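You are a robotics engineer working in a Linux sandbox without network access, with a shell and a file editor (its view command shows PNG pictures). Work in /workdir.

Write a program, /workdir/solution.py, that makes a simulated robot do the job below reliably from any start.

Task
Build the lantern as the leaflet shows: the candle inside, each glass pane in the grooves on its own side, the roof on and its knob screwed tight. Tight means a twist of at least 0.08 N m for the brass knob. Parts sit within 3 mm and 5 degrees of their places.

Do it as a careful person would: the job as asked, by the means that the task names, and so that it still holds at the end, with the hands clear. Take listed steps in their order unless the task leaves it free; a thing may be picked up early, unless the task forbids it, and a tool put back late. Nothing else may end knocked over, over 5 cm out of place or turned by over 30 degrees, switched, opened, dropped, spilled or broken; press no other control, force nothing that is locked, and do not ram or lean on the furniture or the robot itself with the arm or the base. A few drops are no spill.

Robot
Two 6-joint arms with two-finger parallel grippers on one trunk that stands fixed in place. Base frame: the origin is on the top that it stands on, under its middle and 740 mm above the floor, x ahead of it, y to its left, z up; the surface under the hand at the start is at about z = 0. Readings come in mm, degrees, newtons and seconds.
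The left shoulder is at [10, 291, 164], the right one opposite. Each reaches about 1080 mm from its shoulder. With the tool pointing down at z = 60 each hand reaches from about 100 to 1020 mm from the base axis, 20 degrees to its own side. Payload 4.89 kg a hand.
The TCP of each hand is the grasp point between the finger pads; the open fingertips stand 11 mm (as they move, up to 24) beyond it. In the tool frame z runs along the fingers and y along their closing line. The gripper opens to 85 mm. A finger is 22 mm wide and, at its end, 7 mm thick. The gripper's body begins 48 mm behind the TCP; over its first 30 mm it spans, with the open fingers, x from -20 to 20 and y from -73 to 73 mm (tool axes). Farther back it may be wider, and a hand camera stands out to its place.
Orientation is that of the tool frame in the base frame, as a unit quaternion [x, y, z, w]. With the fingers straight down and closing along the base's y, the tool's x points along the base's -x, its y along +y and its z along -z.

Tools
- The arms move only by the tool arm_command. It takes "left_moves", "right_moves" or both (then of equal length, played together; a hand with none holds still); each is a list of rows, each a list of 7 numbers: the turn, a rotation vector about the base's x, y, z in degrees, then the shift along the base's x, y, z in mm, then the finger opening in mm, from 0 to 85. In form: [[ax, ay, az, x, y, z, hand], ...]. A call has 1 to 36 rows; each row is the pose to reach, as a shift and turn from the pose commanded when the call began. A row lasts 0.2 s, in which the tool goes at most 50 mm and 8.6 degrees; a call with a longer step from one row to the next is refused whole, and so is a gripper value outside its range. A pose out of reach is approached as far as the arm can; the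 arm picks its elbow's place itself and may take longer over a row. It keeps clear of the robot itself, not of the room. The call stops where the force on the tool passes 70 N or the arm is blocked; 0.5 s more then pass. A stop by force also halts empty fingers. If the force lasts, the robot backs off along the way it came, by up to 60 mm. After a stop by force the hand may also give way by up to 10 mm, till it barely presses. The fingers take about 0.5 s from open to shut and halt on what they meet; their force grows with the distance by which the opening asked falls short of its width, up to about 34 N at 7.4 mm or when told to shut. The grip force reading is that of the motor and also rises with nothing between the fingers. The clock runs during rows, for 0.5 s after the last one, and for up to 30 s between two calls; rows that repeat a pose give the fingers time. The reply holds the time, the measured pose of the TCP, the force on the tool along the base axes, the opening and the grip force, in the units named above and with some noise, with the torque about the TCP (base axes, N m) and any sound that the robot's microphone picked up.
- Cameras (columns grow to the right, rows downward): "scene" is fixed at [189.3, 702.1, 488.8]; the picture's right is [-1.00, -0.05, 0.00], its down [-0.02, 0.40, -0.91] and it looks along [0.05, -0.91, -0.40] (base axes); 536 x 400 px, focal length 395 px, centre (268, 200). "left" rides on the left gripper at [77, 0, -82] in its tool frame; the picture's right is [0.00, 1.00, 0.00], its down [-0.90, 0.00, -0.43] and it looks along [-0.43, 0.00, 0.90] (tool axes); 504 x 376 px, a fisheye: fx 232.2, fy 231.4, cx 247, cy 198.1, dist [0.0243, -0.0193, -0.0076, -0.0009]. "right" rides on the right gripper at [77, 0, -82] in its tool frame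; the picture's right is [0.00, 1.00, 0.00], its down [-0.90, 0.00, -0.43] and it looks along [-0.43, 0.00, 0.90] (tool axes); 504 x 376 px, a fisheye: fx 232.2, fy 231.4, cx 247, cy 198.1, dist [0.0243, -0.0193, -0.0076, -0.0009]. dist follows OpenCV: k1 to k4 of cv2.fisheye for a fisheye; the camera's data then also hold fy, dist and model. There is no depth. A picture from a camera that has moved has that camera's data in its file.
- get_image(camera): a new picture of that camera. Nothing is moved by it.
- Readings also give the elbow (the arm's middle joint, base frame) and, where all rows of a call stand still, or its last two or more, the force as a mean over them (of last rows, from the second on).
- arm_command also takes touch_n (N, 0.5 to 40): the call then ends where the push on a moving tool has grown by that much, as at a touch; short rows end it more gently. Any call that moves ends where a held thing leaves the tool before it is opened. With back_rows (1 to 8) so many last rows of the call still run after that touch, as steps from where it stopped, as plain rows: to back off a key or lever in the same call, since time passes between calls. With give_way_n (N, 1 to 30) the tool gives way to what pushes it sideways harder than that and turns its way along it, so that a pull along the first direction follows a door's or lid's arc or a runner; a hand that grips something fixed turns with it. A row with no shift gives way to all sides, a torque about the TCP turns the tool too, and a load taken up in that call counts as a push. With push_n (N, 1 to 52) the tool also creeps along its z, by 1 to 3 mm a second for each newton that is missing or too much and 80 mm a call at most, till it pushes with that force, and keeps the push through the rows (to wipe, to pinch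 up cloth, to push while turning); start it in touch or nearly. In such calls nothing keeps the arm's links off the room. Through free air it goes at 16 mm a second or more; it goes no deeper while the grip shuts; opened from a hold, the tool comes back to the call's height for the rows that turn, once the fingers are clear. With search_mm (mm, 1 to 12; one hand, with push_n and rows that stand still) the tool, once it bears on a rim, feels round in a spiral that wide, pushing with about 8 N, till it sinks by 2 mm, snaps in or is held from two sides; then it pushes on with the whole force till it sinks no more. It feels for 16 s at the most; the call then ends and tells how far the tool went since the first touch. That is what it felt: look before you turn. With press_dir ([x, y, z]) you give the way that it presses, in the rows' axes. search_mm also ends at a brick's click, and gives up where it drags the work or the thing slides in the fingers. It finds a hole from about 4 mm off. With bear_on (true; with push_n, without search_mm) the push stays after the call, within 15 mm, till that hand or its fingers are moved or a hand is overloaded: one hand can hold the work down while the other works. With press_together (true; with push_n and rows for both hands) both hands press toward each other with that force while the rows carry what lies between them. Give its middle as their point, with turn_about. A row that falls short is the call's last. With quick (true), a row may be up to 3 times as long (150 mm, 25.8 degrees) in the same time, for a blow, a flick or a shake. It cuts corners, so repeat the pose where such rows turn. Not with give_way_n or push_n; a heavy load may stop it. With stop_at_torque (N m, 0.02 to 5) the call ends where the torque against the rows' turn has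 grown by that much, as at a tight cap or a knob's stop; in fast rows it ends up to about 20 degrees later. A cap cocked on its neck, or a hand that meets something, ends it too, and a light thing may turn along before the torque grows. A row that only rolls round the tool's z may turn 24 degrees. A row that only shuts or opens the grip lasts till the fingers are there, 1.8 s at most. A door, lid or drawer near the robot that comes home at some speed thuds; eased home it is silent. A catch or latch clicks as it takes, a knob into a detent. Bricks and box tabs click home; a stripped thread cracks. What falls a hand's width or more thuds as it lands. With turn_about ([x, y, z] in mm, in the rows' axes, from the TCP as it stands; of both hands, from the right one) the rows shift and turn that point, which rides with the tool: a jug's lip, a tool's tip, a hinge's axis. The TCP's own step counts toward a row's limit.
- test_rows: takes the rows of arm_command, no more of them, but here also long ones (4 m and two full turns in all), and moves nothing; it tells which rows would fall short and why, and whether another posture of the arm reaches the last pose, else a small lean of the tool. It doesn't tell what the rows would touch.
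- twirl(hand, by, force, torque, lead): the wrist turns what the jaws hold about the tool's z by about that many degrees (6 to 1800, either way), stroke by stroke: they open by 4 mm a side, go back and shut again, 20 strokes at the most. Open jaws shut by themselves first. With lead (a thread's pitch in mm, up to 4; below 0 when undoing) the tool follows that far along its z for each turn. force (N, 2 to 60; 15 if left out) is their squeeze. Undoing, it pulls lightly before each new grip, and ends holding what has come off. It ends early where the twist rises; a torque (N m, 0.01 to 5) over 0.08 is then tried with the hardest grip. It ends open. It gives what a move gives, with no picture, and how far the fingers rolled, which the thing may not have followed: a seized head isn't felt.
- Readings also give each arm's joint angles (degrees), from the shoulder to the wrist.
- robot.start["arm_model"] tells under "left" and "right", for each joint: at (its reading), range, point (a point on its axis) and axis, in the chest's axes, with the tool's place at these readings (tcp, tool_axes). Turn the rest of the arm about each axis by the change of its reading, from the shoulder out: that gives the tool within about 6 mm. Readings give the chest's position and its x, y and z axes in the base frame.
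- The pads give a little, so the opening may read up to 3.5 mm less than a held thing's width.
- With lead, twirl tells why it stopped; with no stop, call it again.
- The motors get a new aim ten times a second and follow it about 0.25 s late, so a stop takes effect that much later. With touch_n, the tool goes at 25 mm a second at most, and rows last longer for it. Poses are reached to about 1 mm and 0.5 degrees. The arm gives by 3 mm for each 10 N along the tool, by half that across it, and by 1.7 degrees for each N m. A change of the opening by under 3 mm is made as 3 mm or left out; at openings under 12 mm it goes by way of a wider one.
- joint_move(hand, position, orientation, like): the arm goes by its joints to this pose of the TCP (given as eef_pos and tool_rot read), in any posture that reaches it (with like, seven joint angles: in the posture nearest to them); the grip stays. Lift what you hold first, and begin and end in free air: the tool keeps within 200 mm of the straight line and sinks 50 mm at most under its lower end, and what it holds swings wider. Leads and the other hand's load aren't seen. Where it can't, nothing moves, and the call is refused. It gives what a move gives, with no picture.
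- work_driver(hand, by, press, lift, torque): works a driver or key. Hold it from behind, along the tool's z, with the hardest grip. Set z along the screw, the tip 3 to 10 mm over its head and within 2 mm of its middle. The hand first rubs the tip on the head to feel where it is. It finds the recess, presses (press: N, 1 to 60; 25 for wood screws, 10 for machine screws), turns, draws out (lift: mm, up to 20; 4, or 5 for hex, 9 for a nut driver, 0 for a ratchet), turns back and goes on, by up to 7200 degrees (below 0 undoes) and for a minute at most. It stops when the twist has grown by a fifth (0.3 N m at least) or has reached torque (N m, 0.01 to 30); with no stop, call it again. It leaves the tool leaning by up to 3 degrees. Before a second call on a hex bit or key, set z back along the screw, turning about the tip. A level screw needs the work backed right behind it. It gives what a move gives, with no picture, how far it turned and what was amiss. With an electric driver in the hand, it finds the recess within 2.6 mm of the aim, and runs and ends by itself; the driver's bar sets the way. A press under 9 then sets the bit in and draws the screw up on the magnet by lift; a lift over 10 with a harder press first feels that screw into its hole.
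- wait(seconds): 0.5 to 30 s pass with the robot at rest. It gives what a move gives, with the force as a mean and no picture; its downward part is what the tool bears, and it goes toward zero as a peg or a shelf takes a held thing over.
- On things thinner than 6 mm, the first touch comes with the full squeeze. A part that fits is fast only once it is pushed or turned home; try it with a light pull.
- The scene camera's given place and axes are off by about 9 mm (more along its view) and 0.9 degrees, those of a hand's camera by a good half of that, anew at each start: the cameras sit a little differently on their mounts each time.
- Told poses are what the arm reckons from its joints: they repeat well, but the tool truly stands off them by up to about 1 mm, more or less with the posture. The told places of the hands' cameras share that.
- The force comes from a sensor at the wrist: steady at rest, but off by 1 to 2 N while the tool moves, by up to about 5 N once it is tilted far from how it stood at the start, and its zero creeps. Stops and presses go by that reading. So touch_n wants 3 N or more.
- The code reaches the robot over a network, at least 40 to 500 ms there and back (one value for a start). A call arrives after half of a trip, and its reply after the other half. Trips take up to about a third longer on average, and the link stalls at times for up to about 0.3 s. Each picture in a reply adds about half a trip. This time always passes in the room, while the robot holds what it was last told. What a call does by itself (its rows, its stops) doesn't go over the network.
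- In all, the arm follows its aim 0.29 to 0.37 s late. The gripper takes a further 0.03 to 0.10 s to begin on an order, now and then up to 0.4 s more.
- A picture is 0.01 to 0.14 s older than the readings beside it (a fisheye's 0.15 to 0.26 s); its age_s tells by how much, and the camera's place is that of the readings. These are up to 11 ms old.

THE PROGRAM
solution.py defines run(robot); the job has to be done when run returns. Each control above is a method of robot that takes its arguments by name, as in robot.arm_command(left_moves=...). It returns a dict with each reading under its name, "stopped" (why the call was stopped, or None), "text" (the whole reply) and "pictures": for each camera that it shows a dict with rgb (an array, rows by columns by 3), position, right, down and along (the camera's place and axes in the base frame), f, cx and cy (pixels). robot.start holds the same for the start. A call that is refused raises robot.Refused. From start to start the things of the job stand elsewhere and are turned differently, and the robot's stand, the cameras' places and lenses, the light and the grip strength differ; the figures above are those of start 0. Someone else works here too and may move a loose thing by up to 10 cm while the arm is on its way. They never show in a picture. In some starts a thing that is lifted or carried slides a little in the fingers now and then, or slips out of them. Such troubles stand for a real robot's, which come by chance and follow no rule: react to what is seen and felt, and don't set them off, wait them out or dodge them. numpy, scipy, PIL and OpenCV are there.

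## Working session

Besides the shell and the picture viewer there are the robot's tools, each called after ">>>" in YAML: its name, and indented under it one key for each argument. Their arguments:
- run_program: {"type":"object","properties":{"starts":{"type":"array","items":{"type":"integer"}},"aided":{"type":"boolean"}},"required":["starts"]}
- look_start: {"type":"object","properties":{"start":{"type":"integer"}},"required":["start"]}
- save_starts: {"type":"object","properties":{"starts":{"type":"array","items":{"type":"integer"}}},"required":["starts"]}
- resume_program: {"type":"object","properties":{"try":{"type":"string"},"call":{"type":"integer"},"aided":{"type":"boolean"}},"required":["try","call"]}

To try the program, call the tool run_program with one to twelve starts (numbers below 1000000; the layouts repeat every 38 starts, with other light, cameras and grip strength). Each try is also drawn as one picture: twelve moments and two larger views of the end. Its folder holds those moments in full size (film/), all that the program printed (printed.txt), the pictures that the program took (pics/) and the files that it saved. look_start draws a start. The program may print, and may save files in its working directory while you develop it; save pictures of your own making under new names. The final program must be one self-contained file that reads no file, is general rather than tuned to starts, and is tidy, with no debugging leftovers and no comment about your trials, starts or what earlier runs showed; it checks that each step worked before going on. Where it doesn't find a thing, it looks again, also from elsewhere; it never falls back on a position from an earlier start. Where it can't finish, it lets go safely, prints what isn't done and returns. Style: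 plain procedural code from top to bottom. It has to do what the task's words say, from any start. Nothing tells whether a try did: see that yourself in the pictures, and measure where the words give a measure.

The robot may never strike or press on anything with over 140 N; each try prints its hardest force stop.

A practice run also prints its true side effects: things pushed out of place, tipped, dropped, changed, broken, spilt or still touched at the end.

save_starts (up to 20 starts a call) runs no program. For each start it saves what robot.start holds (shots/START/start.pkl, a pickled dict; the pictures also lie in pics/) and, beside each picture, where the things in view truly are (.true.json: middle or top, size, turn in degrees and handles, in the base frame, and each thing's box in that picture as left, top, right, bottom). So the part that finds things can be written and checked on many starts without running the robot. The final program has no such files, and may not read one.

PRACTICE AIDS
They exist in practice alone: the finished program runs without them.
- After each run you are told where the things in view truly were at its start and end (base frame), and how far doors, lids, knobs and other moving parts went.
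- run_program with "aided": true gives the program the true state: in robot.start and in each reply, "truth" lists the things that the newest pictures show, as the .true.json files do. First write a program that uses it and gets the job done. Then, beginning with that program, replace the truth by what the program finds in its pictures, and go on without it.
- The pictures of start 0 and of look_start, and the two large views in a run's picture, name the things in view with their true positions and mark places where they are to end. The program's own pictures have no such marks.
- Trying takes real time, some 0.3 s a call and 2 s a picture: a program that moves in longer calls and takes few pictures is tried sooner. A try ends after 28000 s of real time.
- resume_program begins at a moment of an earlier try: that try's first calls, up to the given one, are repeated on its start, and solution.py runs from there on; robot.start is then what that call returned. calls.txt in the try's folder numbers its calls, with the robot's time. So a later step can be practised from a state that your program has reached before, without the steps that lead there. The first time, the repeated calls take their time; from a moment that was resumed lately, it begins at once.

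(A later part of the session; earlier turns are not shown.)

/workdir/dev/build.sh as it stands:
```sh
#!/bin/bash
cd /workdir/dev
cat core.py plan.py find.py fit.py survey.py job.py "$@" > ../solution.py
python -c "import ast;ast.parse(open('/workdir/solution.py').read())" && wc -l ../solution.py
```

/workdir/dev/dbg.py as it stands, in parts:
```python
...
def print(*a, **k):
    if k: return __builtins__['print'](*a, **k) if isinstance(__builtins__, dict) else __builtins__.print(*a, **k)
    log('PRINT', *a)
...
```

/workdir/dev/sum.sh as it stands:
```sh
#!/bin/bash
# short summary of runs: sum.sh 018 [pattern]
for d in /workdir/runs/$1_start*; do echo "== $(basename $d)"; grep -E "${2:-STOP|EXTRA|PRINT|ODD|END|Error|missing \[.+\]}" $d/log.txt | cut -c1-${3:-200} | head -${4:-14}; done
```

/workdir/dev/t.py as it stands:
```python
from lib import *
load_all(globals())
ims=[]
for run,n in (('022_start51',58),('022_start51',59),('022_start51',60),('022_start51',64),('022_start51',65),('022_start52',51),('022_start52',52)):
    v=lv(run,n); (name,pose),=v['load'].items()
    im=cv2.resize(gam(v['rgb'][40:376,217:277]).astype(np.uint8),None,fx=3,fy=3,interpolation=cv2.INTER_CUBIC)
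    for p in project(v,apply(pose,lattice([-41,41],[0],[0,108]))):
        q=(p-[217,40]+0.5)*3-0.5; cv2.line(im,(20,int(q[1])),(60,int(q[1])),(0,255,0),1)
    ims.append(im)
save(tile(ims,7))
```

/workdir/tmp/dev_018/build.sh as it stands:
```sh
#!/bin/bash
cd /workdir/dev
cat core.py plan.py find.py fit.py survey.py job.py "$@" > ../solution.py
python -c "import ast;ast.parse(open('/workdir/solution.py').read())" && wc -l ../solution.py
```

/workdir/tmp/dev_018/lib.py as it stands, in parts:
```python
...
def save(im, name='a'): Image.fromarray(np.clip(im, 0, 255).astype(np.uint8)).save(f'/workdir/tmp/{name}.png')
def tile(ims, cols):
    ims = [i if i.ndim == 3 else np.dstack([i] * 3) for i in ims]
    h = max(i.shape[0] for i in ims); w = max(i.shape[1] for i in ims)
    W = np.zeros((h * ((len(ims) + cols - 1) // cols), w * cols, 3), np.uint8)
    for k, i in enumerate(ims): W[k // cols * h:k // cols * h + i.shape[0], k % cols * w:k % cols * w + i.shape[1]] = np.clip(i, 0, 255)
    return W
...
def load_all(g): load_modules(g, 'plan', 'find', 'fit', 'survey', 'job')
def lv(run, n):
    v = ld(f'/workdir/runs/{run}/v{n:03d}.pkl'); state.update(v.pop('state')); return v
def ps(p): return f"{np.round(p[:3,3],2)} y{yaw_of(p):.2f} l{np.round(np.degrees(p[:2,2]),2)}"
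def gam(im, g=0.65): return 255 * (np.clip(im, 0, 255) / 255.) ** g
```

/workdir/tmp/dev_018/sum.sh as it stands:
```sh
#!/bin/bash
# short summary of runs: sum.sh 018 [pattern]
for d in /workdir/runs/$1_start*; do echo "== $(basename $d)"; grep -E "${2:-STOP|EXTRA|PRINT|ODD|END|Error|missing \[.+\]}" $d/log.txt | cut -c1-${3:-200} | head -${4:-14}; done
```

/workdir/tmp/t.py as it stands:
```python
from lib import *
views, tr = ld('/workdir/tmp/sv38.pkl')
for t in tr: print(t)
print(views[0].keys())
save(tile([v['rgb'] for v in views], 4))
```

View /workdir/tmp/a.png

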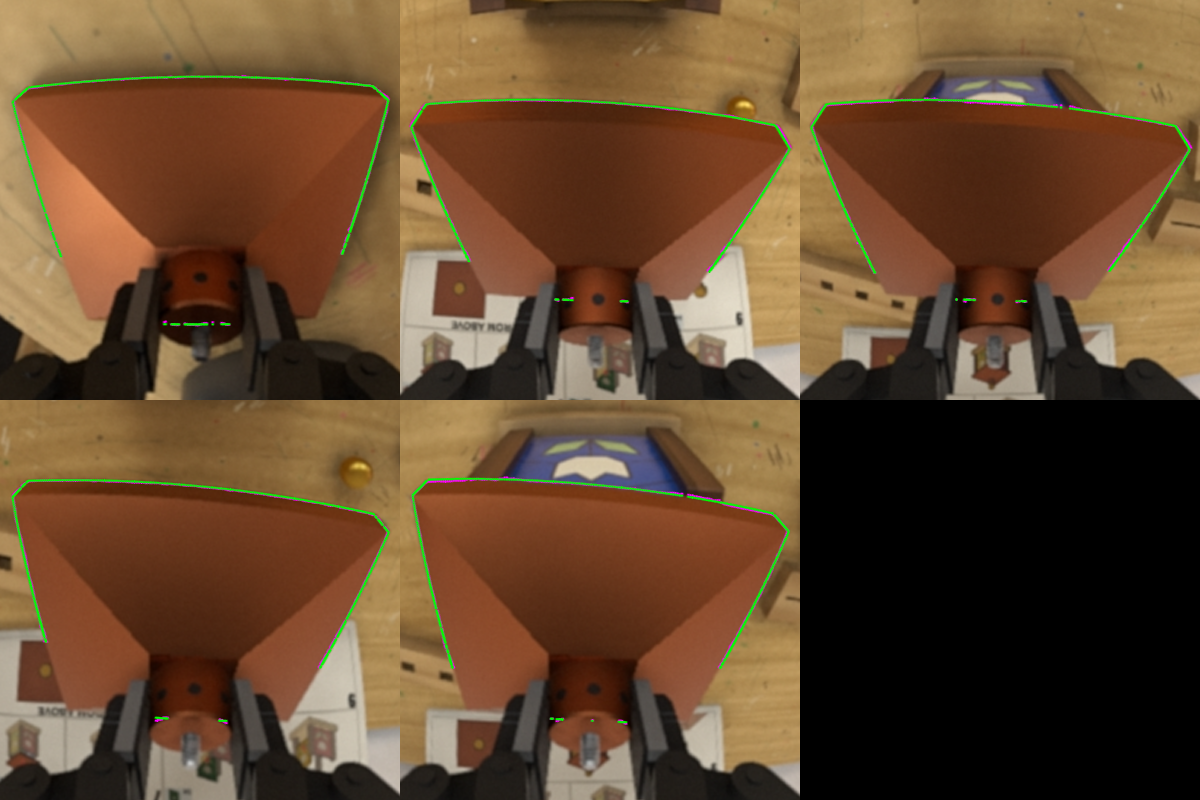

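```bash
cd /workdir && sed -i "s/for run,n in (.*/for run,n in (('022_start51',57),('022_start51',58),('022_start51',59),('022_start51',63),('022_start51',64),('022_start51',65),('022_start52',51),('022_start52',52)):/; s/tile(ims,7)/tile(ims,8)/; s/217:277/222:272/; s/\[217,40\]/[222,40]/" dev/t.py && python dev/t.py
```

```text
(no output)
```

View /workdir/tmp/a.png

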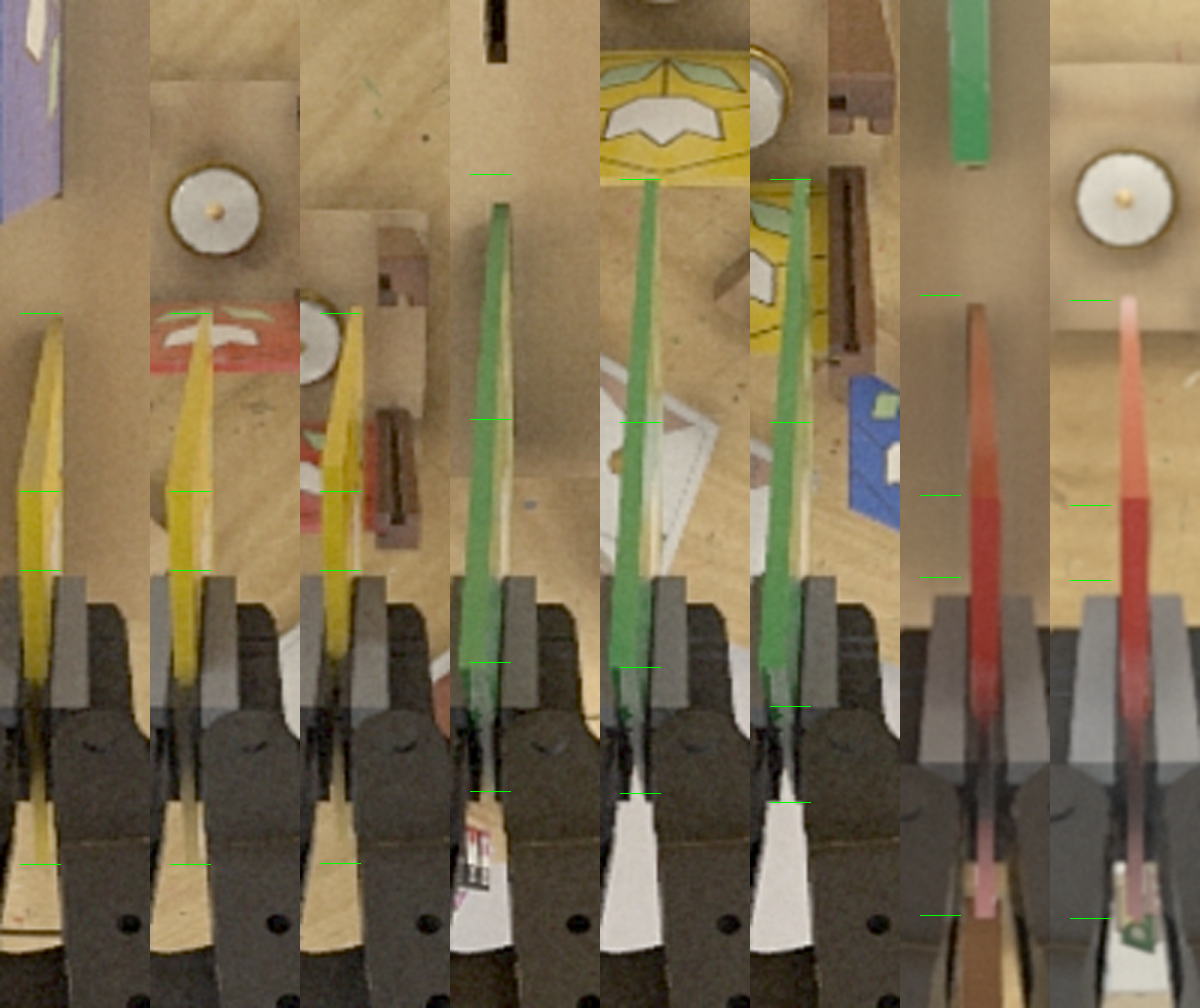

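```bash
cd /workdir && dev/build.sh dbg.py
```

```text
1306 ../solution.py
```

>>> run_program:
  starts: [55,56,57,58,59,60,61,62,63,64,65,66]
  aided: true

```text
start 55: the program ran to its end; ended at 913 s after 465 calls; force stops 0; side effects: none; picture: runs/023_start55/film.png
truly, at the start (base frame, mm): lantern base middle [306.0, 20.0, 15.0], turned -149.0 degrees; grooved post middle [430.0, -113.0, 71.0], turned 71.0 degrees; grooved post middle [414.0, -158.0, 71.0], turned 161.0 degrees; grooved post middle [399.0, -204.0, 71.0], turned 71.0 degrees; grooved post middle [383.0, -249.0, 71.0], turned 161.0 degrees; battery candle middle [188.0, 155.0, 17.0], turned -29.0 degrees; glass pane middle [264.0, 256.0, 60.0], turned -62.0 degrees; glass pane middle [381.0, 370.0, 60.0], turned -92.0 degrees; glass pane middle [211.0, 357.0, 60.0], turned -62.0 degrees; glass pane middle [380.0, 256.0, 60.0], turned -92.0 degrees; copper roof middle [252.0, -266.0, 32.0], turned 11.0 degrees; brass knob middle [430.0, 120.0, 13.0], turned -28.0 degrees; lantern leaflet middle [609.0, 11.0, 133.0], turned -97.0 degrees; post holder middle [407.0, -181.0, 11.0], turned -109.0 degrees; pane holder middle [380.0, 313.0, 10.0], turned -92.0 degrees
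truly, at the end (base frame, mm): lantern base middle [306.0, 20.0, 15.0], turned -149.0 degrees; grooved post middle [290.0, -41.0, 69.0], turned 32.0 degrees; grooved post middle [368.0, 5.0, 69.0], turned 121.0 degrees; grooved post middle [322.0, 82.0, 69.0], turned -149.0 degrees; grooved post middle [245.0, 36.0, 69.0], turned -59.0 degrees; battery candle middle [306.0, 20.0, 39.0], turned -59.0 degrees; glass pane middle [329.0, -19.0, 76.0], turned 31.0 degrees; glass pane middle [344.0, 43.0, 76.0], turned 121.0 degrees; glass pane middle [283.0, 59.0, 76.0], turned -149.0 degrees; glass pane middle [267.0, -3.0, 76.0], turned 121.0 degrees; copper roof middle [306.0, 20.0, 157.0], turned 121.0 degrees; brass knob middle [306.0, 20.0, 191.0], turned -51.0 degrees

start 56: the program ran to its end; ended at 210 s after 113 calls; force stops 0; side effects: lantern post4 is still touched; picture: runs/023_start56/film.png
truly, at the start (base frame, mm): lantern base middle [262.0, -36.0, 15.0], turned 145.0 degrees; grooved post middle [370.0, -222.0, 71.0], turned 103.0 degrees; grooved post middle [381.0, -268.0, 71.0], turned -167.0 degrees; grooved post middle [392.0, -315.0, 71.0], turned 103.0 degrees; grooved post middle [403.0, -362.0, 71.0], turned -167.0 degrees; battery candle middle [451.0, -88.0, 17.0], turned -128.0 degrees; glass pane middle [251.0, 169.0, 60.0], turned -89.0 degrees; glass pane middle [449.0, 257.0, 60.0], turned -89.0 degrees; glass pane middle [249.0, 283.0, 60.0], turned -89.0 degrees; glass pane middle [454.0, 143.0, 60.0], turned -89.0 degrees; copper roof middle [110.0, -247.0, 32.0], turned 121.0 degrees; brass knob middle [552.0, -338.0, 13.0], turned 81.0 degrees; lantern leaflet middle [639.0, 35.0, 133.0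], turned -92.0 degrees; pane holder middle [451.0, 200.0, 10.0], turned -89.0 degrees; post holder middle [387.0, -292.0, 11.0], turned -77.0 degrees; pane holder middle [249.0, 226.0, 10.0], turned -89.0 degrees
truly, at the end (base frame, mm): lantern base middle [262.0, -36.0, 15.0], turned 145.0 degrees; grooved post middle [370.0, -222.0, 71.0], turned 104.0 degrees; grooved post middle [381.0, -268.0, 71.0], turned -166.0 degrees; grooved post middle [393.0, -315.0, 71.0], turned 104.0 degrees; grooved post middle [404.0, -362.0, 95.0], turned -166.0 degrees; battery candle middle [261.0, -36.0, 39.0], turned -133.0 degrees; glass pane middle [251.0, 169.0, 60.0], turned -89.0 degrees; glass pane middle [449.0, 257.0, 60.0], turned -89.0 degrees; glass pane middle [249.0, 283.0, 60.0], turned -89.0 degrees; glass pane middle [454.0, 143.0, 60.0], turned -89.0 degrees; copper roof middle [110.0, -247.0, 32.0], turned 121.0 degrees; brass knob middle [552.0, -338.0, 13.0], turned 81.0 degrees; post holder middle [387.0, -292.0, 11.0], turned -76.0 degrees

start 57: the program ran to its end; ended at 1678 s after 1046 calls; force stops 0; side effects: lantern red is still touched; picture: runs/023_start57/film.png
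truly, at the start (base frame, mm): lantern base middle [107.0, 167.0, 15.0], turned -1.0 degrees; grooved post middle [324.0, -86.0, 71.0], turned 93.0 degrees; grooved post middle [326.0, -134.0, 71.0], turned -177.0 degrees; grooved post middle [328.0, -182.0, 71.0], turned 93.0 degrees; grooved post middle [331.0, -229.0, 71.0], turned -177.0 degrees; battery candle middle [252.0, 33.0, 17.0], turned 168.0 degrees; glass pane middle [229.0, 267.0, 60.0], turned -89.0 degrees; glass pane middle [348.0, 316.0, 60.0], turned -95.0 degrees; glass pane middle [228.0, 381.0, 60.0], turned -89.0 degrees; glass pane middle [341.0, 202.0, 60.0], turned -95.0 degrees; copper roof middle [88.0, -167.0, 32.0], turned -143.0 degrees; brass knob middle [211.0, 91.0, 13.0], turned 77.0 degrees; lantern leaflet middle [536.0, 75.0, 133.0], turned -82.0 degrees; pane holder middle [227.0, 324.0, 10.0], turned -89.0 degrees; post holder middle [327.0, -158.0, 11.0], turned -87.0 degrees; pane holder middle [344.0, 259.0, 10.0], turned -95.0 degrees
truly, at the end (base frame, mm): lantern base middle [74.0, 149.0, 15.0], turned -1.0 degrees; grooved post middle [120.0, 193.0, 69.0], turned 179.0 degrees; grooved post middle [28.0, 106.0, 69.0], turned -1.0 degrees; grooved post middle [118.0, 104.0, 69.0], turned 89.0 degrees; grooved post middle [30.0, 196.0, 69.0], turned -91.0 degrees; battery candle middle [74.0, 150.0, 39.0], turned 171.0 degrees; glass pane middle [56.0, 102.0, 222.0], turned 1.0 degrees; glass pane middle [348.0, 316.0, 60.0], turned -95.0 degrees; glass pane middle [230.0, 381.0, 60.0], turned -90.0 degrees; glass pane middle [341.0, 202.0, 60.0], turned -95.0 degrees; copper roof middle [88.0, -167.0, 32.0], turned -143.0 degrees; brass knob middle [211.0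, 91.0, 13.0], turned 77.0 degrees; pane holder middle [230.0, 324.0, 10.0], turned -90.0 degrees; pane holder middle [344.0, 259.0, 10.0], turned -95.0 degrees; post holder middle [328.0, -158.0, 11.0], turned -87.0 degrees

start 58: the program ran to its end; ended at 452 s after 221 calls; force stops 0; side effects: none; picture: runs/023_start58/film.png
truly, at the start (base frame, mm): lantern base middle [388.0, 39.0, 15.0], turned 81.0 degrees; grooved post middle [388.0, -107.0, 71.0], turned 98.0 degrees; grooved post middle [395.0, -154.0, 71.0], turned -172.0 degrees; grooved post middle [402.0, -202.0, 71.0], turned 98.0 degrees; grooved post middle [408.0, -249.0, 71.0], turned -172.0 degrees; battery candle middle [253.0, -93.0, 17.0], turned -168.0 degrees; glass pane middle [108.0, 119.0, 60.0], turned -99.0 degrees; glass pane middle [420.0, 290.0, 60.0], turned -94.0 degrees; glass pane middle [125.0, 232.0, 60.0], turned -99.0 degrees; glass pane middle [415.0, 176.0, 60.0], turned -94.0 degrees; copper roof middle [137.0, -227.0, 32.0], turned -50.0 degrees; brass knob middle [511.0, -345.0, 13.0], turned -167.0 degrees; lantern leaflet middle [618.0, -57.0, 133.0], turned -87.0 degrees; pane holder middle [417.0, 233.0, 10.0], turned -94.0 degrees; post holder middle [398.0, -178.0, 11.0], turned -82.0 degrees; pane holder middle [115.0, 176.0, 10.0], turned -99.0 degrees
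truly, at the end (base frame, mm): lantern base middle [388.0, 40.0, 15.0], turned 81.0 degrees; grooved post middle [521.0, -40.0, 79.0], turned -11.0 degrees; grooved post middle [476.0, -30.0, 91.0], turned 72.0 degrees; grooved post middle [430.0, -20.0, 103.0], turned -11.0 degrees; grooved post middle [413.0, 15.0, 74.0], turned 118.0 degrees; battery candle middle [388.0, 41.0, 39.0], turned -147.0 degrees; glass pane middle [108.0, 119.0, 60.0], turned -99.0 degrees; glass pane middle [420.0, 290.0, 60.0], turned -94.0 degrees; glass pane middle [125.0, 232.0, 60.0], turned -99.0 degrees; glass pane middle [415.0, 176.0, 60.0], turned -94.0 degrees; copper roof middle [137.0, -227.0, 32.0], turned -50.0 degrees; brass knob middle [511.0, -345.0, 13.0], turned -167.0 degrees; lantern leaflet middle [628.0, -57.0, 133.0], turned -88.0 degrees; post holder middle [440.0, 0.0, 43.0], turned 167.0 degrees; pane holder middle [417.0, 233.0, 10.0], turned -94.0 degrees

start 59: the program ran to its end; ended at 907 s after 493 calls; force stops 0; side effects: none; picture: runs/023_start59/film.png
truly, at the start (base frame, mm): lantern base middle [425.0, -12.0, 15.0], turned 155.0 degrees; grooved post middle [407.0, -192.0, 71.0], turned 92.0 degrees; grooved post middle [409.0, -240.0, 71.0], turned -178.0 degrees; grooved post middle [410.0, -288.0, 71.0], turned 92.0 degrees; grooved post middle [412.0, -336.0, 71.0], turned -178.0 degrees; battery candle middle [159.0, -145.0, 17.0], turned -72.0 degrees; glass pane middle [236.0, 121.0, 60.0], turned -72.0 degrees; glass pane middle [409.0, 291.0, 60.0], turned -120.0 degrees; glass pane middle [201.0, 230.0, 60.0], turned -72.0 degrees; glass pane middle [354.0, 191.0, 60.0], turned -120.0 degrees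; copper roof middle [234.0, -261.0, 32.0], turned -96.0 degrees; brass knob middle [210.0, -47.0, 13.0], turned -12.0 degrees; lantern leaflet middle [636.0, 19.0, 133.0], turned -91.0 degrees; post holder middle [410.0, -264.0, 11.0], turned -88.0 degrees; pane holder middle [382.0, 241.0, 10.0], turned -120.0 degrees
truly, at the end (base frame, mm): lantern base middle [417.0, -4.0, 15.0], turned 154.0 degrees; grooved post middle [357.0, -25.0, 69.0], turned -26.0 degrees; grooved post middle [396.0, 56.0, 69.0], turned -117.0 degrees; grooved post middle [438.0, -65.0, 69.0], turned 64.0 degrees; glass pane middle [398.0, -45.0, 76.0], turned 154.0 degrees; copper roof middle [417.0, -5.0, 157.0], turned -115.0 degrees; brass knob middle [417.0, -5.0, 191.0], turned -2.0 degrees

start 60: the program ran to its end; ended at 1027 s after 593 calls; force stops 0; side effects: none; picture: runs/023_start60/film.png
truly, at the start (base frame, mm): lantern base middle [197.0, 63.0, 15.0], turned 173.0 degrees; grooved post middle [387.0, -119.0, 71.0], turned 99.0 degrees; grooved post middle [395.0, -166.0, 71.0], turned -171.0 degrees; grooved post middle [403.0, -213.0, 71.0], turned 99.0 degrees; grooved post middle [410.0, -261.0, 71.0], turned -171.0 degrees; battery candle middle [384.0, 13.0, 17.0], turned -100.0 degrees; glass pane middle [262.0, 214.0, 60.0], turned -74.0 degrees; glass pane middle [349.0, 253.0, 60.0], turned -91.0 degrees; glass pane middle [231.0, 323.0, 60.0], turned -74.0 degrees; glass pane middle [351.0, 139.0, 60.0], turned -91.0 degrees; copper roof middle [217.0, -110.0, 32.0], turned -171.0 degrees; brass knob middle [485.0, 245.0, 13.0], turned 125.0 degrees; lantern leaflet middle [611.0, -10.0, 133.0], turned -92.0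 degrees; post holder middle [399.0, -190.0, 11.0], turned -81.0 degrees; pane holder middle [350.0, 196.0, 10.0], turned -91.0 degrees; pane holder middle [245.0, 268.0, 10.0], turned -74.0 degrees
truly, at the end (base frame, mm): lantern base middle [198.0, 63.0, 15.0], turned 163.0 degrees; grooved post middle [254.0, 93.0, 69.0], turned 164.0 degrees; grooved post middle [142.0, 33.0, 69.0], turned -17.0 degrees; grooved post middle [228.0, 7.0, 69.0], turned 73.0 degrees; grooved post middle [168.0, 119.0, 69.0], turned -107.0 degrees; battery candle middle [197.0, 64.0, 39.0], turned -149.0 degrees; glass pane middle [241.0, 50.0, 76.0], turned -107.0 degrees; glass pane middle [210.0, 107.0, 76.0], turned 163.0 degrees; glass pane middle [154.0, 76.0, 76.0], turned 73.0 degrees; glass pane middle [185.0, 20.0, 76.0], turned 163.0 degrees; copper roof middle [198.0, 63.0, 157.0], turned 164.0 degrees; brass knob middle [198.0, 63.0, 191.0], turned -158.0 degrees

start 61: the program ran to its end; ended at 2025 s after 1315 calls; force stops 0; side effects: lantern green is still touched; picture: runs/023_start61/film.png
truly, at the start (base frame, mm): lantern base middle [222.0, -4.0, 15.0], turned 96.0 degrees; grooved post middle [421.0, -128.0, 71.0], turned 101.0 degrees; grooved post middle [430.0, -175.0, 71.0], turned -169.0 degrees; grooved post middle [439.0, -222.0, 71.0], turned 101.0 degrees; grooved post middle [449.0, -269.0, 71.0], turned -169.0 degrees; battery candle middle [338.0, -8.0, 17.0], turned -139.0 degrees; glass pane middle [256.0, 173.0, 60.0], turned -103.0 degrees; glass pane middle [428.0, 206.0, 60.0], turned -85.0 degrees; glass pane middle [281.0, 284.0, 60.0], turned -103.0 degrees; glass pane middle [440.0, 93.0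, 60.0], turned -85.0 degrees; copper roof middle [145.0, -178.0, 32.0], turned -33.0 degrees; brass knob middle [107.0, 124.0, 13.0], turned -16.0 degrees; lantern leaflet middle [605.0, -101.0, 133.0], turned -91.0 degrees; post holder middle [435.0, -199.0, 11.0], turned -79.0 degrees; pane holder middle [434.0, 149.0, 10.0], turned -85.0 degrees
truly, at the end (base frame, mm): lantern base middle [221.0, -4.0, 15.0], turned 96.0 degrees; grooved post middle [261.0, 45.0, 69.0], turned -174.0 degrees; grooved post middle [181.0, -54.0, 69.0], turned 6.0 degrees; grooved post middle [270.0, -45.0, 69.0], turned 96.0 degrees; grooved post middle [171.0, 36.0, 69.0], turned -84.0 degrees; battery candle middle [220.0, -5.0, 39.0], turned -133.0 degrees; glass pane middle [225.0, -49.0, 76.0], turned -174.0 degrees; glass pane middle [265.0, 0.0, 76.0], turned 96.0 degrees; glass pane middle [217.0, 39.0, 211.0], turned 5.0 degrees; glass pane middle [437.0, 92.0, 60.0], turned -85.0 degrees; copper roof middle [145.0, -178.0, 32.0], turned -33.0 degrees; brass knob middle [107.0, 124.0, 13.0], turned -16.0 degrees; pane holder middle [268.0, 229.0, 10.0], turned -103.0 degrees; pane holder middle [432.0, 149.0, 10.0], turned -85.0 degrees; post holder middle [435.0, -199.0, 11.0], turned -79.0 degrees; lantern leaflet middle [605.0, -101.0, 133.0], turned -91.0 degrees

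start 62: the program ran to its end; ended at 441 s after 264 calls; force stops 0; side effects: lantern post2 is still touched; picture: runs/023_start62/film.png
truly, at the start (base frame, mm): lantern base middle [255.0, -22.0, 15.0], turned 39.0 degrees; grooved post middle [394.0, -143.0, 71.0], turned 94.0 degrees; grooved post middle [397.0, -191.0, 71.0], turned -176.0 degrees; grooved post middle [400.0, -238.0, 71.0], turned 94.0 degrees; grooved post middle [403.0, -286.0, 71.0], turned -176.0 degrees; battery candle middle [396.0, 11.0, 17.0], turned 34.0 degrees; glass pane middle [132.0, 157.0, 60.0], turned -115.0 degrees; glass pane middle [403.0, 250.0, 60.0], turned -89.0 degrees; glass pane middle [181.0, 260.0, 60.0], turned -115.0 degrees; glass pane middle [407.0, 136.0, 60.0], turned -89.0 degrees; copper roof middle [257.0, -306.0, 32.0], turned -54.0 degrees; brass knob middle [397.0, -81.0, 13.0], turned 179.0 degrees; lantern leaflet middle [594.0, 16.0, 133.0], turned -96.0 degrees; post holder middle [398.0, -214.0, 11.0], turned -86.0 degrees; pane holder middle [405.0, 193.0, 10.0], turned -89.0 degrees
truly, at the end (base frame, mm): lantern base middle [254.0, -22.0, 15.0], turned 39.0 degrees; grooved post middle [248.0, -86.0, 69.0], turned 40.0 degrees; grooved post middle [263.0, 62.0, 226.0], turned 130.0 degrees; grooved post middle [260.0, 41.0, 69.0], turned -141.0 degrees; grooved post middle [191.0, -16.0, 69.0], turned -50.0 degrees; battery candle middle [254.0, -22.0, 39.0], turned 11.0 degrees; glass pane middle [132.0, 157.0, 60.0], turned -115.0 degrees; glass pane middle [403.0, 250.0, 60.0], turned -89.0 degrees; glass pane middle [181.0, 260.0, 60.0], turned -115.0 degrees; glass pane middle [407.0, 136.0, 60.0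], turned -89.0 degrees; copper roof middle [257.0, -306.0, 32.0], turned -54.0 degrees; brass knob middle [397.0, -81.0, 13.0], turned 179.0 degrees; pane holder middle [155.0, 209.0, 10.0], turned -115.0 degrees; pane holder middle [405.0, 193.0, 10.0], turned -89.0 degrees; lantern leaflet middle [594.0, 16.0, 133.0], turned -96.0 degrees; post holder middle [398.0, -215.0, 11.0], turned -86.0 degrees

start 63: the program ran to its end; ended at 670 s after 394 calls; force stops 0; side effects: lantern roof is still touched; picture: runs/023_start63/film.png
truly, at the start (base frame, mm): lantern base middle [140.0, 59.0, 15.0], turned 92.0 degrees; grooved post middle [390.0, -136.0, 71.0], turned 89.0 degrees; grooved post middle [390.0, -184.0, 71.0], turned 179.0 degrees; grooved post middle [389.0, -232.0, 71.0], turned 89.0 degrees; grooved post middle [388.0, -280.0, 71.0], turned 179.0 degrees; battery candle middle [181.0, -78.0, 17.0], turned -46.0 degrees; glass pane middle [165.0, 225.0, 60.0], turned -129.0 degrees; glass pane middle [367.0, 332.0, 60.0], turned -60.0 degrees; glass pane middle [236.0, 314.0, 60.0], turned -129.0 degrees; glass pane middle [427.0, 235.0, 60.0], turned -60.0 degrees; copper roof middle [66.0, -204.0, 32.0], turned -86.0 degrees; brass knob middle [389.0, 1.0, 13.0], turned 72.0 degrees; lantern leaflet middle [631.0, 76.0, 133.0], turned -88.0 degrees; post holder middle [389.0, -208.0, 11.0], turned -91.0 degrees; pane holder middle [397.0, 284.0, 10.0], turned -60.0 degrees
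truly, at the end (base frame, mm): lantern base middle [139.0, 59.0, 15.0], turned 93.0 degrees; grooved post middle [92.0, 102.0, 69.0], turned -87.0 degrees; grooved post middle [182.0, 106.0, 69.0], turned -177.0 degrees; grooved post middle [96.0, 12.0, 69.0], turned 2.0 degrees; grooved post middle [186.0, 16.0, 69.0], turned 93.0 degrees; battery candle middle [139.0, 59.0, 39.0], turned -44.0 degrees; glass pane middle [140.0, 13.0, 76.0], turned -177.0 degrees; glass pane middle [184.0, 61.0, 76.0], turned -87.0 degrees; glass pane middle [136.0, 104.0, 76.0], turned 3.0 degrees; glass pane middle [94.0, 57.0, 76.0], turned -87.0 degrees; copper roof middle [66.0, -204.0, 55.0], turned -86.0 degrees; brass knob middle [389.0, 1.0, 13.0], turned 72.0 degrees; post holder middle [389.0, -208.0, 11.0], turned -91.0 degrees

start 64: the program ran to its end; ended at 976 s after 464 calls; force stops 0; side effects: none; picture: runs/023_start64/film.png
truly, at the start (base frame, mm): lantern base middle [326.0, -20.0, 15.0], turned -165.0 degrees; grooved post middle [381.0, -143.0, 71.0], turned 99.0 degrees; grooved post middle [388.0, -191.0, 71.0], turned -171.0 degrees; grooved post middle [396.0, -238.0, 71.0], turned 99.0 degrees; grooved post middle [404.0, -285.0, 71.0], turned -171.0 degrees; battery candle middle [264.0, -141.0, 17.0], turned -93.0 degrees; glass pane middle [145.0, 193.0, 60.0], turned -114.0 degrees; glass pane middle [332.0, 307.0, 60.0], turned -103.0 degrees; glass pane middle [191.0, 297.0, 60.0], turned -114.0 degrees; glass pane middle [309.0, 195.0, 60.0], turned -103.0 degrees; copper roof middle [142.0, -8.0, 32.0], turned 95.0 degrees; brass knob middle [564.0, -196.0, 13.0], turned -9.0 degrees; lantern leaflet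 middle [611.0, 62.0, 133.0], turned -77.0 degrees; post holder middle [392.0, -214.0, 11.0], turned -81.0 degrees; pane holder middle [320.0, 251.0, 10.0], turned -103.0 degrees; pane holder middle [166.0, 246.0, 10.0], turned -114.0 degrees
truly, at the end (base frame, mm): lantern base middle [325.0, -20.0, 15.0], turned -173.0 degrees; grooved post middle [286.0, -70.0, 69.0], turned 7.0 degrees; grooved post middle [364.0, 30.0, 69.0], turned -173.0 degrees; grooved post middle [275.0, 19.0, 69.0], turned -83.0 degrees; grooved post middle [375.0, -59.0, 69.0], turned 98.0 degrees; battery candle middle [325.0, -20.0, 39.0], turned -85.0 degrees; glass pane middle [331.0, -65.0, 76.0], turned 7.0 degrees; glass pane middle [370.0, -14.0, 76.0], turned 97.0 degrees; glass pane middle [280.0, -26.0, 76.0], turned 97.0 degrees; copper roof middle [325.0, -20.0, 157.0], turned -82.0 degrees; brass knob middle [325.0, -20.0, 191.0], turned -56.0 degrees

start 65: the program ran to its end; ended at 775 s after 509 calls; force stops 0; side effects: none; picture: runs/023_start65/film.png
truly, at the start (base frame, mm): lantern base middle [398.0, 82.0, 15.0], turned 99.0 degrees; grooved post middle [379.0, -39.0, 71.0], turned 109.0 degrees; grooved post middle [394.0, -84.0, 71.0], turned -161.0 degrees; grooved post middle [410.0, -129.0, 71.0], turned 109.0 degrees; grooved post middle [426.0, -175.0, 71.0], turned -161.0 degrees; battery candle middle [171.0, 83.0, 17.0], turned -27.0 degrees; glass pane middle [233.0, 212.0, 60.0], turned -85.0 degrees; glass pane middle [382.0, 339.0, 60.0], turned -93.0 degrees; glass pane middle [223.0, 326.0, 60.0], turned -85.0 degrees; glass pane middle [378.0, 225.0, 60.0], turned -93.0 degrees; copper roof middle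 [210.0, -223.0, 32.0], turned 76.0 degrees; brass knob middle [107.0, 41.0, 13.0], turned -94.0 degrees; lantern leaflet middle [599.0, 65.0, 133.0], turned -88.0 degrees; post holder middle [402.0, -107.0, 11.0], turned -71.0 degrees; pane holder middle [380.0, 282.0, 10.0], turned -93.0 degrees
truly, at the end (base frame, mm): lantern base middle [398.0, 82.0, 15.0], turned 99.0 degrees; grooved post middle [360.0, 31.0, 69.0], turned 9.0 degrees; grooved post middle [346.0, 119.0, 69.0], turned -80.0 degrees; glass pane middle [353.0, 75.0, 76.0], turned 99.0 degrees; copper roof middle [397.0, 82.0, 157.0], turned -170.0 degrees; brass knob middle [106.0, 41.0, 13.0], turned -97.0 degrees; lantern leaflet middle [599.0, 65.0, 133.0], turned -88.0 degrees; post holder middle [402.0, -106.0, 11.0], turned -71.0 degrees; pane holder middle [382.0, 282.0, 10.0], turned -93.0 degrees

start 66: the program ran to its end; ended at 1090 s after 511 calls; force stops 0; side effects: none; picture: runs/023_start66/film.png
truly, at the start (base frame, mm): lantern base middle [319.0, -15.0, 15.0], turned -1.0 degrees; grooved post middle [339.0, -141.0, 71.0], turned 102.0 degrees; grooved post middle [349.0, -188.0, 71.0], turned -168.0 degrees; grooved post middle [359.0, -235.0, 71.0], turned 102.0 degrees; grooved post middle [370.0, -282.0, 71.0], turned -168.0 degrees; battery candle middle [277.0, 123.0, 17.0], turned 23.0 degrees; glass pane middle [243.0, 233.0, 60.0], turned -85.0 degrees; glass pane middle [351.0, 310.0, 60.0], turned -88.0 degrees; glass pane middle [233.0, 346.0, 60.0], turned -85.0 degrees; glass pane middle [358.0, 196.0, 60.0], turned -88.0 degrees; copper roof middle [181.0, -247.0, 32.0], turned -143.0 degrees; brass knob middle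 [102.0, 0.0, 13.0], turned 112.0 degrees; lantern leaflet middle [538.0, 76.0, 133.0], turned -89.0 degrees; pane holder middle [355.0, 253.0, 10.0], turned -88.0 degrees; pane holder middle [237.0, 289.0, 10.0], turned -85.0 degrees; post holder middle [354.0, -212.0, 11.0], turned -78.0 degrees
truly, at the end (base frame, mm): lantern base middle [320.0, -15.0, 15.0], turned -10.0 degrees; grooved post middle [268.0, -52.0, 69.0], turned -10.0 degrees; grooved post middle [284.0, 37.0, 69.0], turned -100.0 degrees; glass pane middle [276.0, -7.0, 76.0], turned 80.0 degrees; glass pane middle [313.0, -60.0, 76.0], turned 170.0 degrees; copper roof middle [320.0, -15.0, 157.0], turned -100.0 degrees; brass knob middle [320.0, -15.0, 191.0], turned 18.0 degrees
```

```bash
cd /workdir; dev/sum.sh 023 "STOP|PRINT|END ok|Error|missing \[.+\]" 170 7; for d in runs/023_start*; do echo -n "$(basename $d) "; grep "peck" $d/log.txt | sed -E 's/.*peck (.*) off (\[.*\]) -> above ([-0-9.]+).*/\1:\3/' | awk -F: '{if($1!=p){printf " %s:",$1};p=$1;n[$1]++; if(n[$1]<6)printf "%.0f,",$2}'; echo; done; python dev/slides.py 023 | cut -c1-400
```

```text
== 023_start55
[462] STOP twirl the twist at the wrist rose to the torque asked for
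[465] END ok 912.9 cpu 59
== 023_start56
[111] PRINT post 1: no free way for the left arm
[112] PRINT post 1: no free way for the left arm
[113] PRINT post 1: no free way for the left arm
    try: _run(Counted(robot)); log('END ok', state['reply']['time_s'], f"cpu {time.process_time():.0f}")
== 023_start57
[415] PRINT red: the base is not where it was
[432] missing ['red']
[726] PRINT red: the red does not go in
[743] missing ['red']
[1046] PRINT red: the red does not go in
    try: _run(Counted(robot)); log('END ok', state['reply']['time_s'], f"cpu {time.process_time():.0f}")
== 023_start58
[137] PRINT post 2: the post 2 is not where it was
[173] missing ['post 3', 'post 4']
[177] PRINT post 2: the post 2 is not where it was
[213] missing ['post 3', 'post 4']
[221] PRINT post 2: the post 2 is not where it was
    try: _run(Counted(robot)); log('END ok', state['reply']['time_s'], f"cpu {time.process_time():.0f}")
== 023_start59
[360] PRINT blue: the base is not where it was
[377] missing ['blue', 'leaflet']
[490] STOP twirl the twist at the wrist rose to the torque asked for
[493] END ok 906.6 cpu 65
== 023_start60
[76] PRINT candle: the candle is not where it was
[590] STOP twirl the twist at the wrist rose to the torque asked for
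[593] END ok 1026.7 cpu 78
== 023_start61
[624] PRINT green: the green does not go in
[641] missing ['green']
[956] PRINT green: the green does not go in
[973] missing ['green']
[1315] PRINT green: the green does not go in
    try: _run(Counted(robot)); log('END ok', state['reply']['time_s'], f"cpu {time.process_time():.0f}")
== 023_start62
[222] PRINT post 4: no free way for the left arm
[239] missing ['post 4']
[243] PRINT post 4: no free way for the left arm
[260] missing ['post 4']
[264] PRINT post 4: no free way for the left arm
    try: _run(Counted(robot)); log('END ok', state['reply']['time_s'], f"cpu {time.process_time():.0f}")
== 023_start63
[392] PRINT roof: no free way for the left arm
[393] PRINT roof: no free way for the left arm
[394] PRINT roof: no free way for the left arm
    try: _run(Counted(robot)); log('END ok', state['reply']['time_s'], f"cpu {time.process_time():.0f}")
== 023_start64
[461] STOP twirl the twist at the wrist rose to the torque asked for
[464] END ok 975.9 cpu 58
== 023_start65
[435] STOP arm_command stopped in row 5 (right hand): the held thing left the tool; the commanded pose is now the measured one
[435] PRINT knob: the right arm stopped: stopped in row 5 (right hand): the held thing left the tool; the commanded pose is now the measured one
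[471] PRINT knob: the base is not to be seen
[509] PRINT knob: the base is not to be seen
    try: _run(Counted(robot)); log('END ok', state['reply']['time_s'], f"cpu {time.process_time():.0f}")
== 023_start66
[508] STOP twirl the twist at the wrist rose to the torque asked for
[511] END ok 1089.8 cpu 59
023_start55  candle:0, post 1:0, post 2:-1, post 3:0, post 4:1, red:-0, yellow:-1, green:-1, blue:-0, roof:-0, knob:-0,
023_start56  candle:-0,
023_start57  candle:0, post 1:2, post 2:17,17,17,17,17, post 3:0, post 4:0, red:22,21,116,116,116,
023_start58  candle:0, post 1:-3,
023_start59  candle:-0, post 1:-1, post 2:-0, post 3:0, post 4:0, red:0, yellow:22,5, green:0, blue:0, roof:-0, knob:-0,
023_start60  candle:-0, post 1:-0, post 2:17,17,17,17,17, post 3:-0, post 4:-0, red:5, yellow:-0, green:0, blue:0, roof:4,3, knob:-0,
023_start61  candle:-0, post 1:1, post 2:0, post 3:-0, post 4:-0, red:-0, yellow:-0, green:94,93,93,93,93,
023_start62  candle:1, post 1:0, post 2:-0, post 3:1,
023_start63  candle:-0, post 1:-0, post 2:1, post 3:-0, post 4:0, red:-0, yellow:-0, green:0, blue:-0,
023_start64  candle:-0, post 1:-0, post 2:-1, post 3:-0, post 4:0, red:1, yellow:0, green:-1, blue:-0, roof:-2, knob:-0,
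023_start65  candle:-1, post 1:0, post 2:0, post 3:-1, post 4:-1, red:0, yellow:-1, green:-0, blue:-0, roof:-1,
023_start66  candle:3,4,-0, post 1:1, post 2:-0, post 3:1, post 4:-0, red:-0, yellow:-0, green:0, blue:-0, roof:-2, knob:-1,
023_start55 
023_start56 
023_start57 red#63 d[ 2.1 -0.2 -0.3] tilt13 lean12/0
023_start58 post 1#28 d[ 9.9 -0.4 -1.2] tilt19 lean0/0; post 1#29 d[18.6 -0.1 -5.4] tilt24 lean13/0
023_start59 
023_start60 post 1#38 d[ 0.1 -0.2  4.2] tilt1 lean0/0; post 4#59 d[-0.8  0.5  2.1] tilt0 lean0/0; yellow#71 d[1.6 0.2 5.4] tilt1 lean1/0
023_start61 
023_start62 candle#22 d[-0.2  0.3  2.4] tilt0 lean0/0
023_start63 
023_start64 post 3#40 d[-0.9 -0.5  3.8] tilt0 lean0/0; post 4#46 d[-0.7 -0.2  4.9] tilt0 lean0/0; blue#70 d[-0.2  0.1  5. ] tilt0 lean0/0; roof#76 d[-1.1  0.8  2.6] tilt1 lean0/0
023_start65 candle#22 d[ 0.5 -0.2  3.3] tilt0 lean0/0; post 1#28 d[-0.5  0.4  6.8] tilt0 lean0/0; red#52 d[-0.3  0.3  5.5] tilt0 lean1/0; roof#76 d[1.2 0.2 4.5] tilt0 lean0/0
023_start66 green#64 d[-2.3 -0.3  0.4] tilt0 lean0/0
```

```bash
cd /workdir && sed -n '/TAKE post 1/,/TAKE post 2/p' runs/023_start58/log.txt | cut -c1-200; sed -n 100,125p runs/023_start58/calls.txt | cut -c1-260
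```

```text
[97] TAKE post 1 cpu 39
[101]   found post 1 score 0.79 moved 2.2 q0.73 [ 408.66 -247.52    6.  ] y25.45 l[0. 0.] | err [ 0.7  1.5 -0. ] yaw 17.4 tilt 0
[101]   fit post 1 v[25] s2 q[0.73] d[-0.19 -0.06  0.  ] r[0.   0.   0.44] [ 408.52 -247.65    6.  ] y25.89 l[0. 0.] | err [ 0.5  1.3 -0. ] yaw 17.9 tilt 0
[105]   fit post 1 v[26] s2 q[0.57] d[-2.35 -0.28  0.  ] r[ 0.    0.   -0.51] [ 406.53 -248.93    6.  ] y25.38 l[0. 0.] | err [-1.5  0.1 -0. ] yaw 17.4 tilt 0
[105]   grooves [0.1  0.28 1.94 3.31]
[111]   ends post 1 v27 d[ 0.6 -0.1] pitch -0.0 | err [ 0.3  0.6 -0.1] yaw 1.6 tilt 0
[111]   fit post 1 v[27] s0 q[0.7] d[ 0.33  0.   -0.  ] r[0.   0.06 0.01] [ 406.01 -248.62    5.94] y-154.37 l[-0.04  0.03] | err [-0.   0.4 -0.1] yaw 1.6 tilt 0
[112] PUT left grip [ -0.46   0.83 118.06] y89.99 l[ 0.06 -0.  ]
[116]   ends post 1 v28 d[-0.2  0.3] pitch 12.9 | err [0.8 0.7 0.2] yaw -0.1 tilt 19
[116]   fit post 1 v[28] s0 q[0.77] d[ 0.08 -0.    0.  ] r[-0.   -0.07 -0.03] [423.2   34.26 166.88] y80.86 l[12.86 -2.24] | err [0.8 0.7 0.2] yaw -0.1 tilt 19
[116]   fit base v[28] s4 q[0.57] d[-0.2 -0.2  0. ] r[0.   0.   0.26] [388.49  38.9    0.  ] y81.11 l[0. 0.] | err [ 0.5 -0.1 -0. ] yaw 0.1 tilt 0
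[120]   ends post 1 v29 d[0.  0.3] pitch -0.0 | err [10.1 -1.  -1.6] yaw 0.2 tilt 24
[120]   fit post 1 v[29] s0 q[0.23] d[ 0.74  0.   -0.  ] r[ 0.   -0.33 -0.03] [428.54   2.49  87.44] y81.21 l[-0.35 -0.12] | err [10.1 -0.6 -1.6] yaw 0.2 tilt 24
[120]   fit base v[29] s1.0 q[0.69] d[ 0.26 -0.02  0.  ] r[ 0.    0.   -0.31] [388.55  39.15   0.  ] y80.79 l[0. 0.] | err [ 0.5  0.1 -0. ] yaw -0.2 tilt 0
[129]   peck post 1 off [2.2 2.2] -> above -2.7 l t258.8 p[421.9, -9.5, 118.4] F[-0.2, -0.6, 5.3] T[-0.06, 0.31, 0.14] gap 15.9
[133]   fit post 1 v[30] s2 q[0.13] d[ 0.01 -0.77  0.  ] r[0.   0.   0.43] [426.53 -12.58   4.  ] y81.23 l[0. 0.] | err [ 14.5 -26.6  -5. ] yaw -29.8 tilt 96
[133] TAKE post 2 cpu 41
100 208.6 s wait
101 208.9 s get_image
102 210.9 s arm_command
103 212.9 s arm_command
104 214.2 s wait
105 214.6 s get_image
106 216.3 s arm_command
107 217.8 s arm_command
108 220.8 s arm_command
109 222.6 s arm_command
110 223.9 s wait
111 224.3 s get_image
112 226.8 s arm_command
113 228.8 s arm_command
114 233.6 s arm_command
115 235.0 s wait
116 235.3 s get_image
117 237.0 s arm_command
118 239.1 s arm_command
119 240.4 s wait
120 240.7 s get_image
121 242.3 s arm_command
122 243.9 s arm_command
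123 245.3 s arm_command
124 246.7 s arm_command
125 248.2 s arm_command
```

```bash
cd /workdir && cat > dev/t.py <<'E'
from lib import *
load_all(globals())
ims=[]
for n in (25,26,27,28):
    v=lv('023_start58',n); ims.append(gam(v['rgb']))
    print(n,ps(v['tool']),[(t['name'],t['centre'],t['yaw'],t['tilt']) for t in v['truth'] if 'post' in t['name']])
save(tile(ims,2))
E
python dev/t.py
```

```text
25 [ 340.2 -227.5  189.5] y-82.40 l[ 0.1  -0.19] [('grooved post', [388.0, -107.0, 71.0], 98.0, 0), ('grooved post', [395.0, -154.0, 71.0], -172.0, 0), ('grooved post', [402.0, -202.0, 71.0], 98.0, 0), ('grooved post', [408.0, -249.0, 71.0], -172.0, 0), ('post holder', [398.0, -178.0, 11.0], -82.0, 0)]
26 [ 408.3 -246.7  175.5] y-64.33 l[ 0.04 -0.03] [('grooved post', [388.0, -107.0, 71.0], 98.0, 0), ('grooved post', [395.0, -154.0, 71.0], -172.0, 0), ('grooved post', [402.0, -202.0, 71.0], 98.0, 0), ('grooved post', [408.0, -249.0, 71.0], -172.0, 0), ('post holder', [398.0, -178.0, 11.0], -82.0, 0)]
27 [ 406.7 -249.1  124. ] y-64.37 l[-0.02 -0.06] [('grooved post', [355.0, -113.0, 71.0], 110.0, 0), ('grooved post', [372.0, -158.0, 71.0], -160.0, 0), ('grooved post', [389.0, -203.0, 71.0], 111.0, 0), ('grooved post', [406.0, -249.0, 71.0], -156.0, 0), ('post holder', [381.0, -181.0, 11.0], -70.0, 0)]
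28 [446.8  29.7 281.8] y170.89 l[-0.24  0.21] [('grooved post', [573.0, 8.0, 156.0], -9.0, 32), ('grooved post', [531.0, 15.0, 178.0], 80.0, 32), ('grooved post', [489.0, 21.0, 200.0], -9.0, 32), ('grooved post', [437.0, 31.0, 230.0], 81.0, 19), ('post holder', [479.0, 25.0, 137.0], 171.0, 27)]
```

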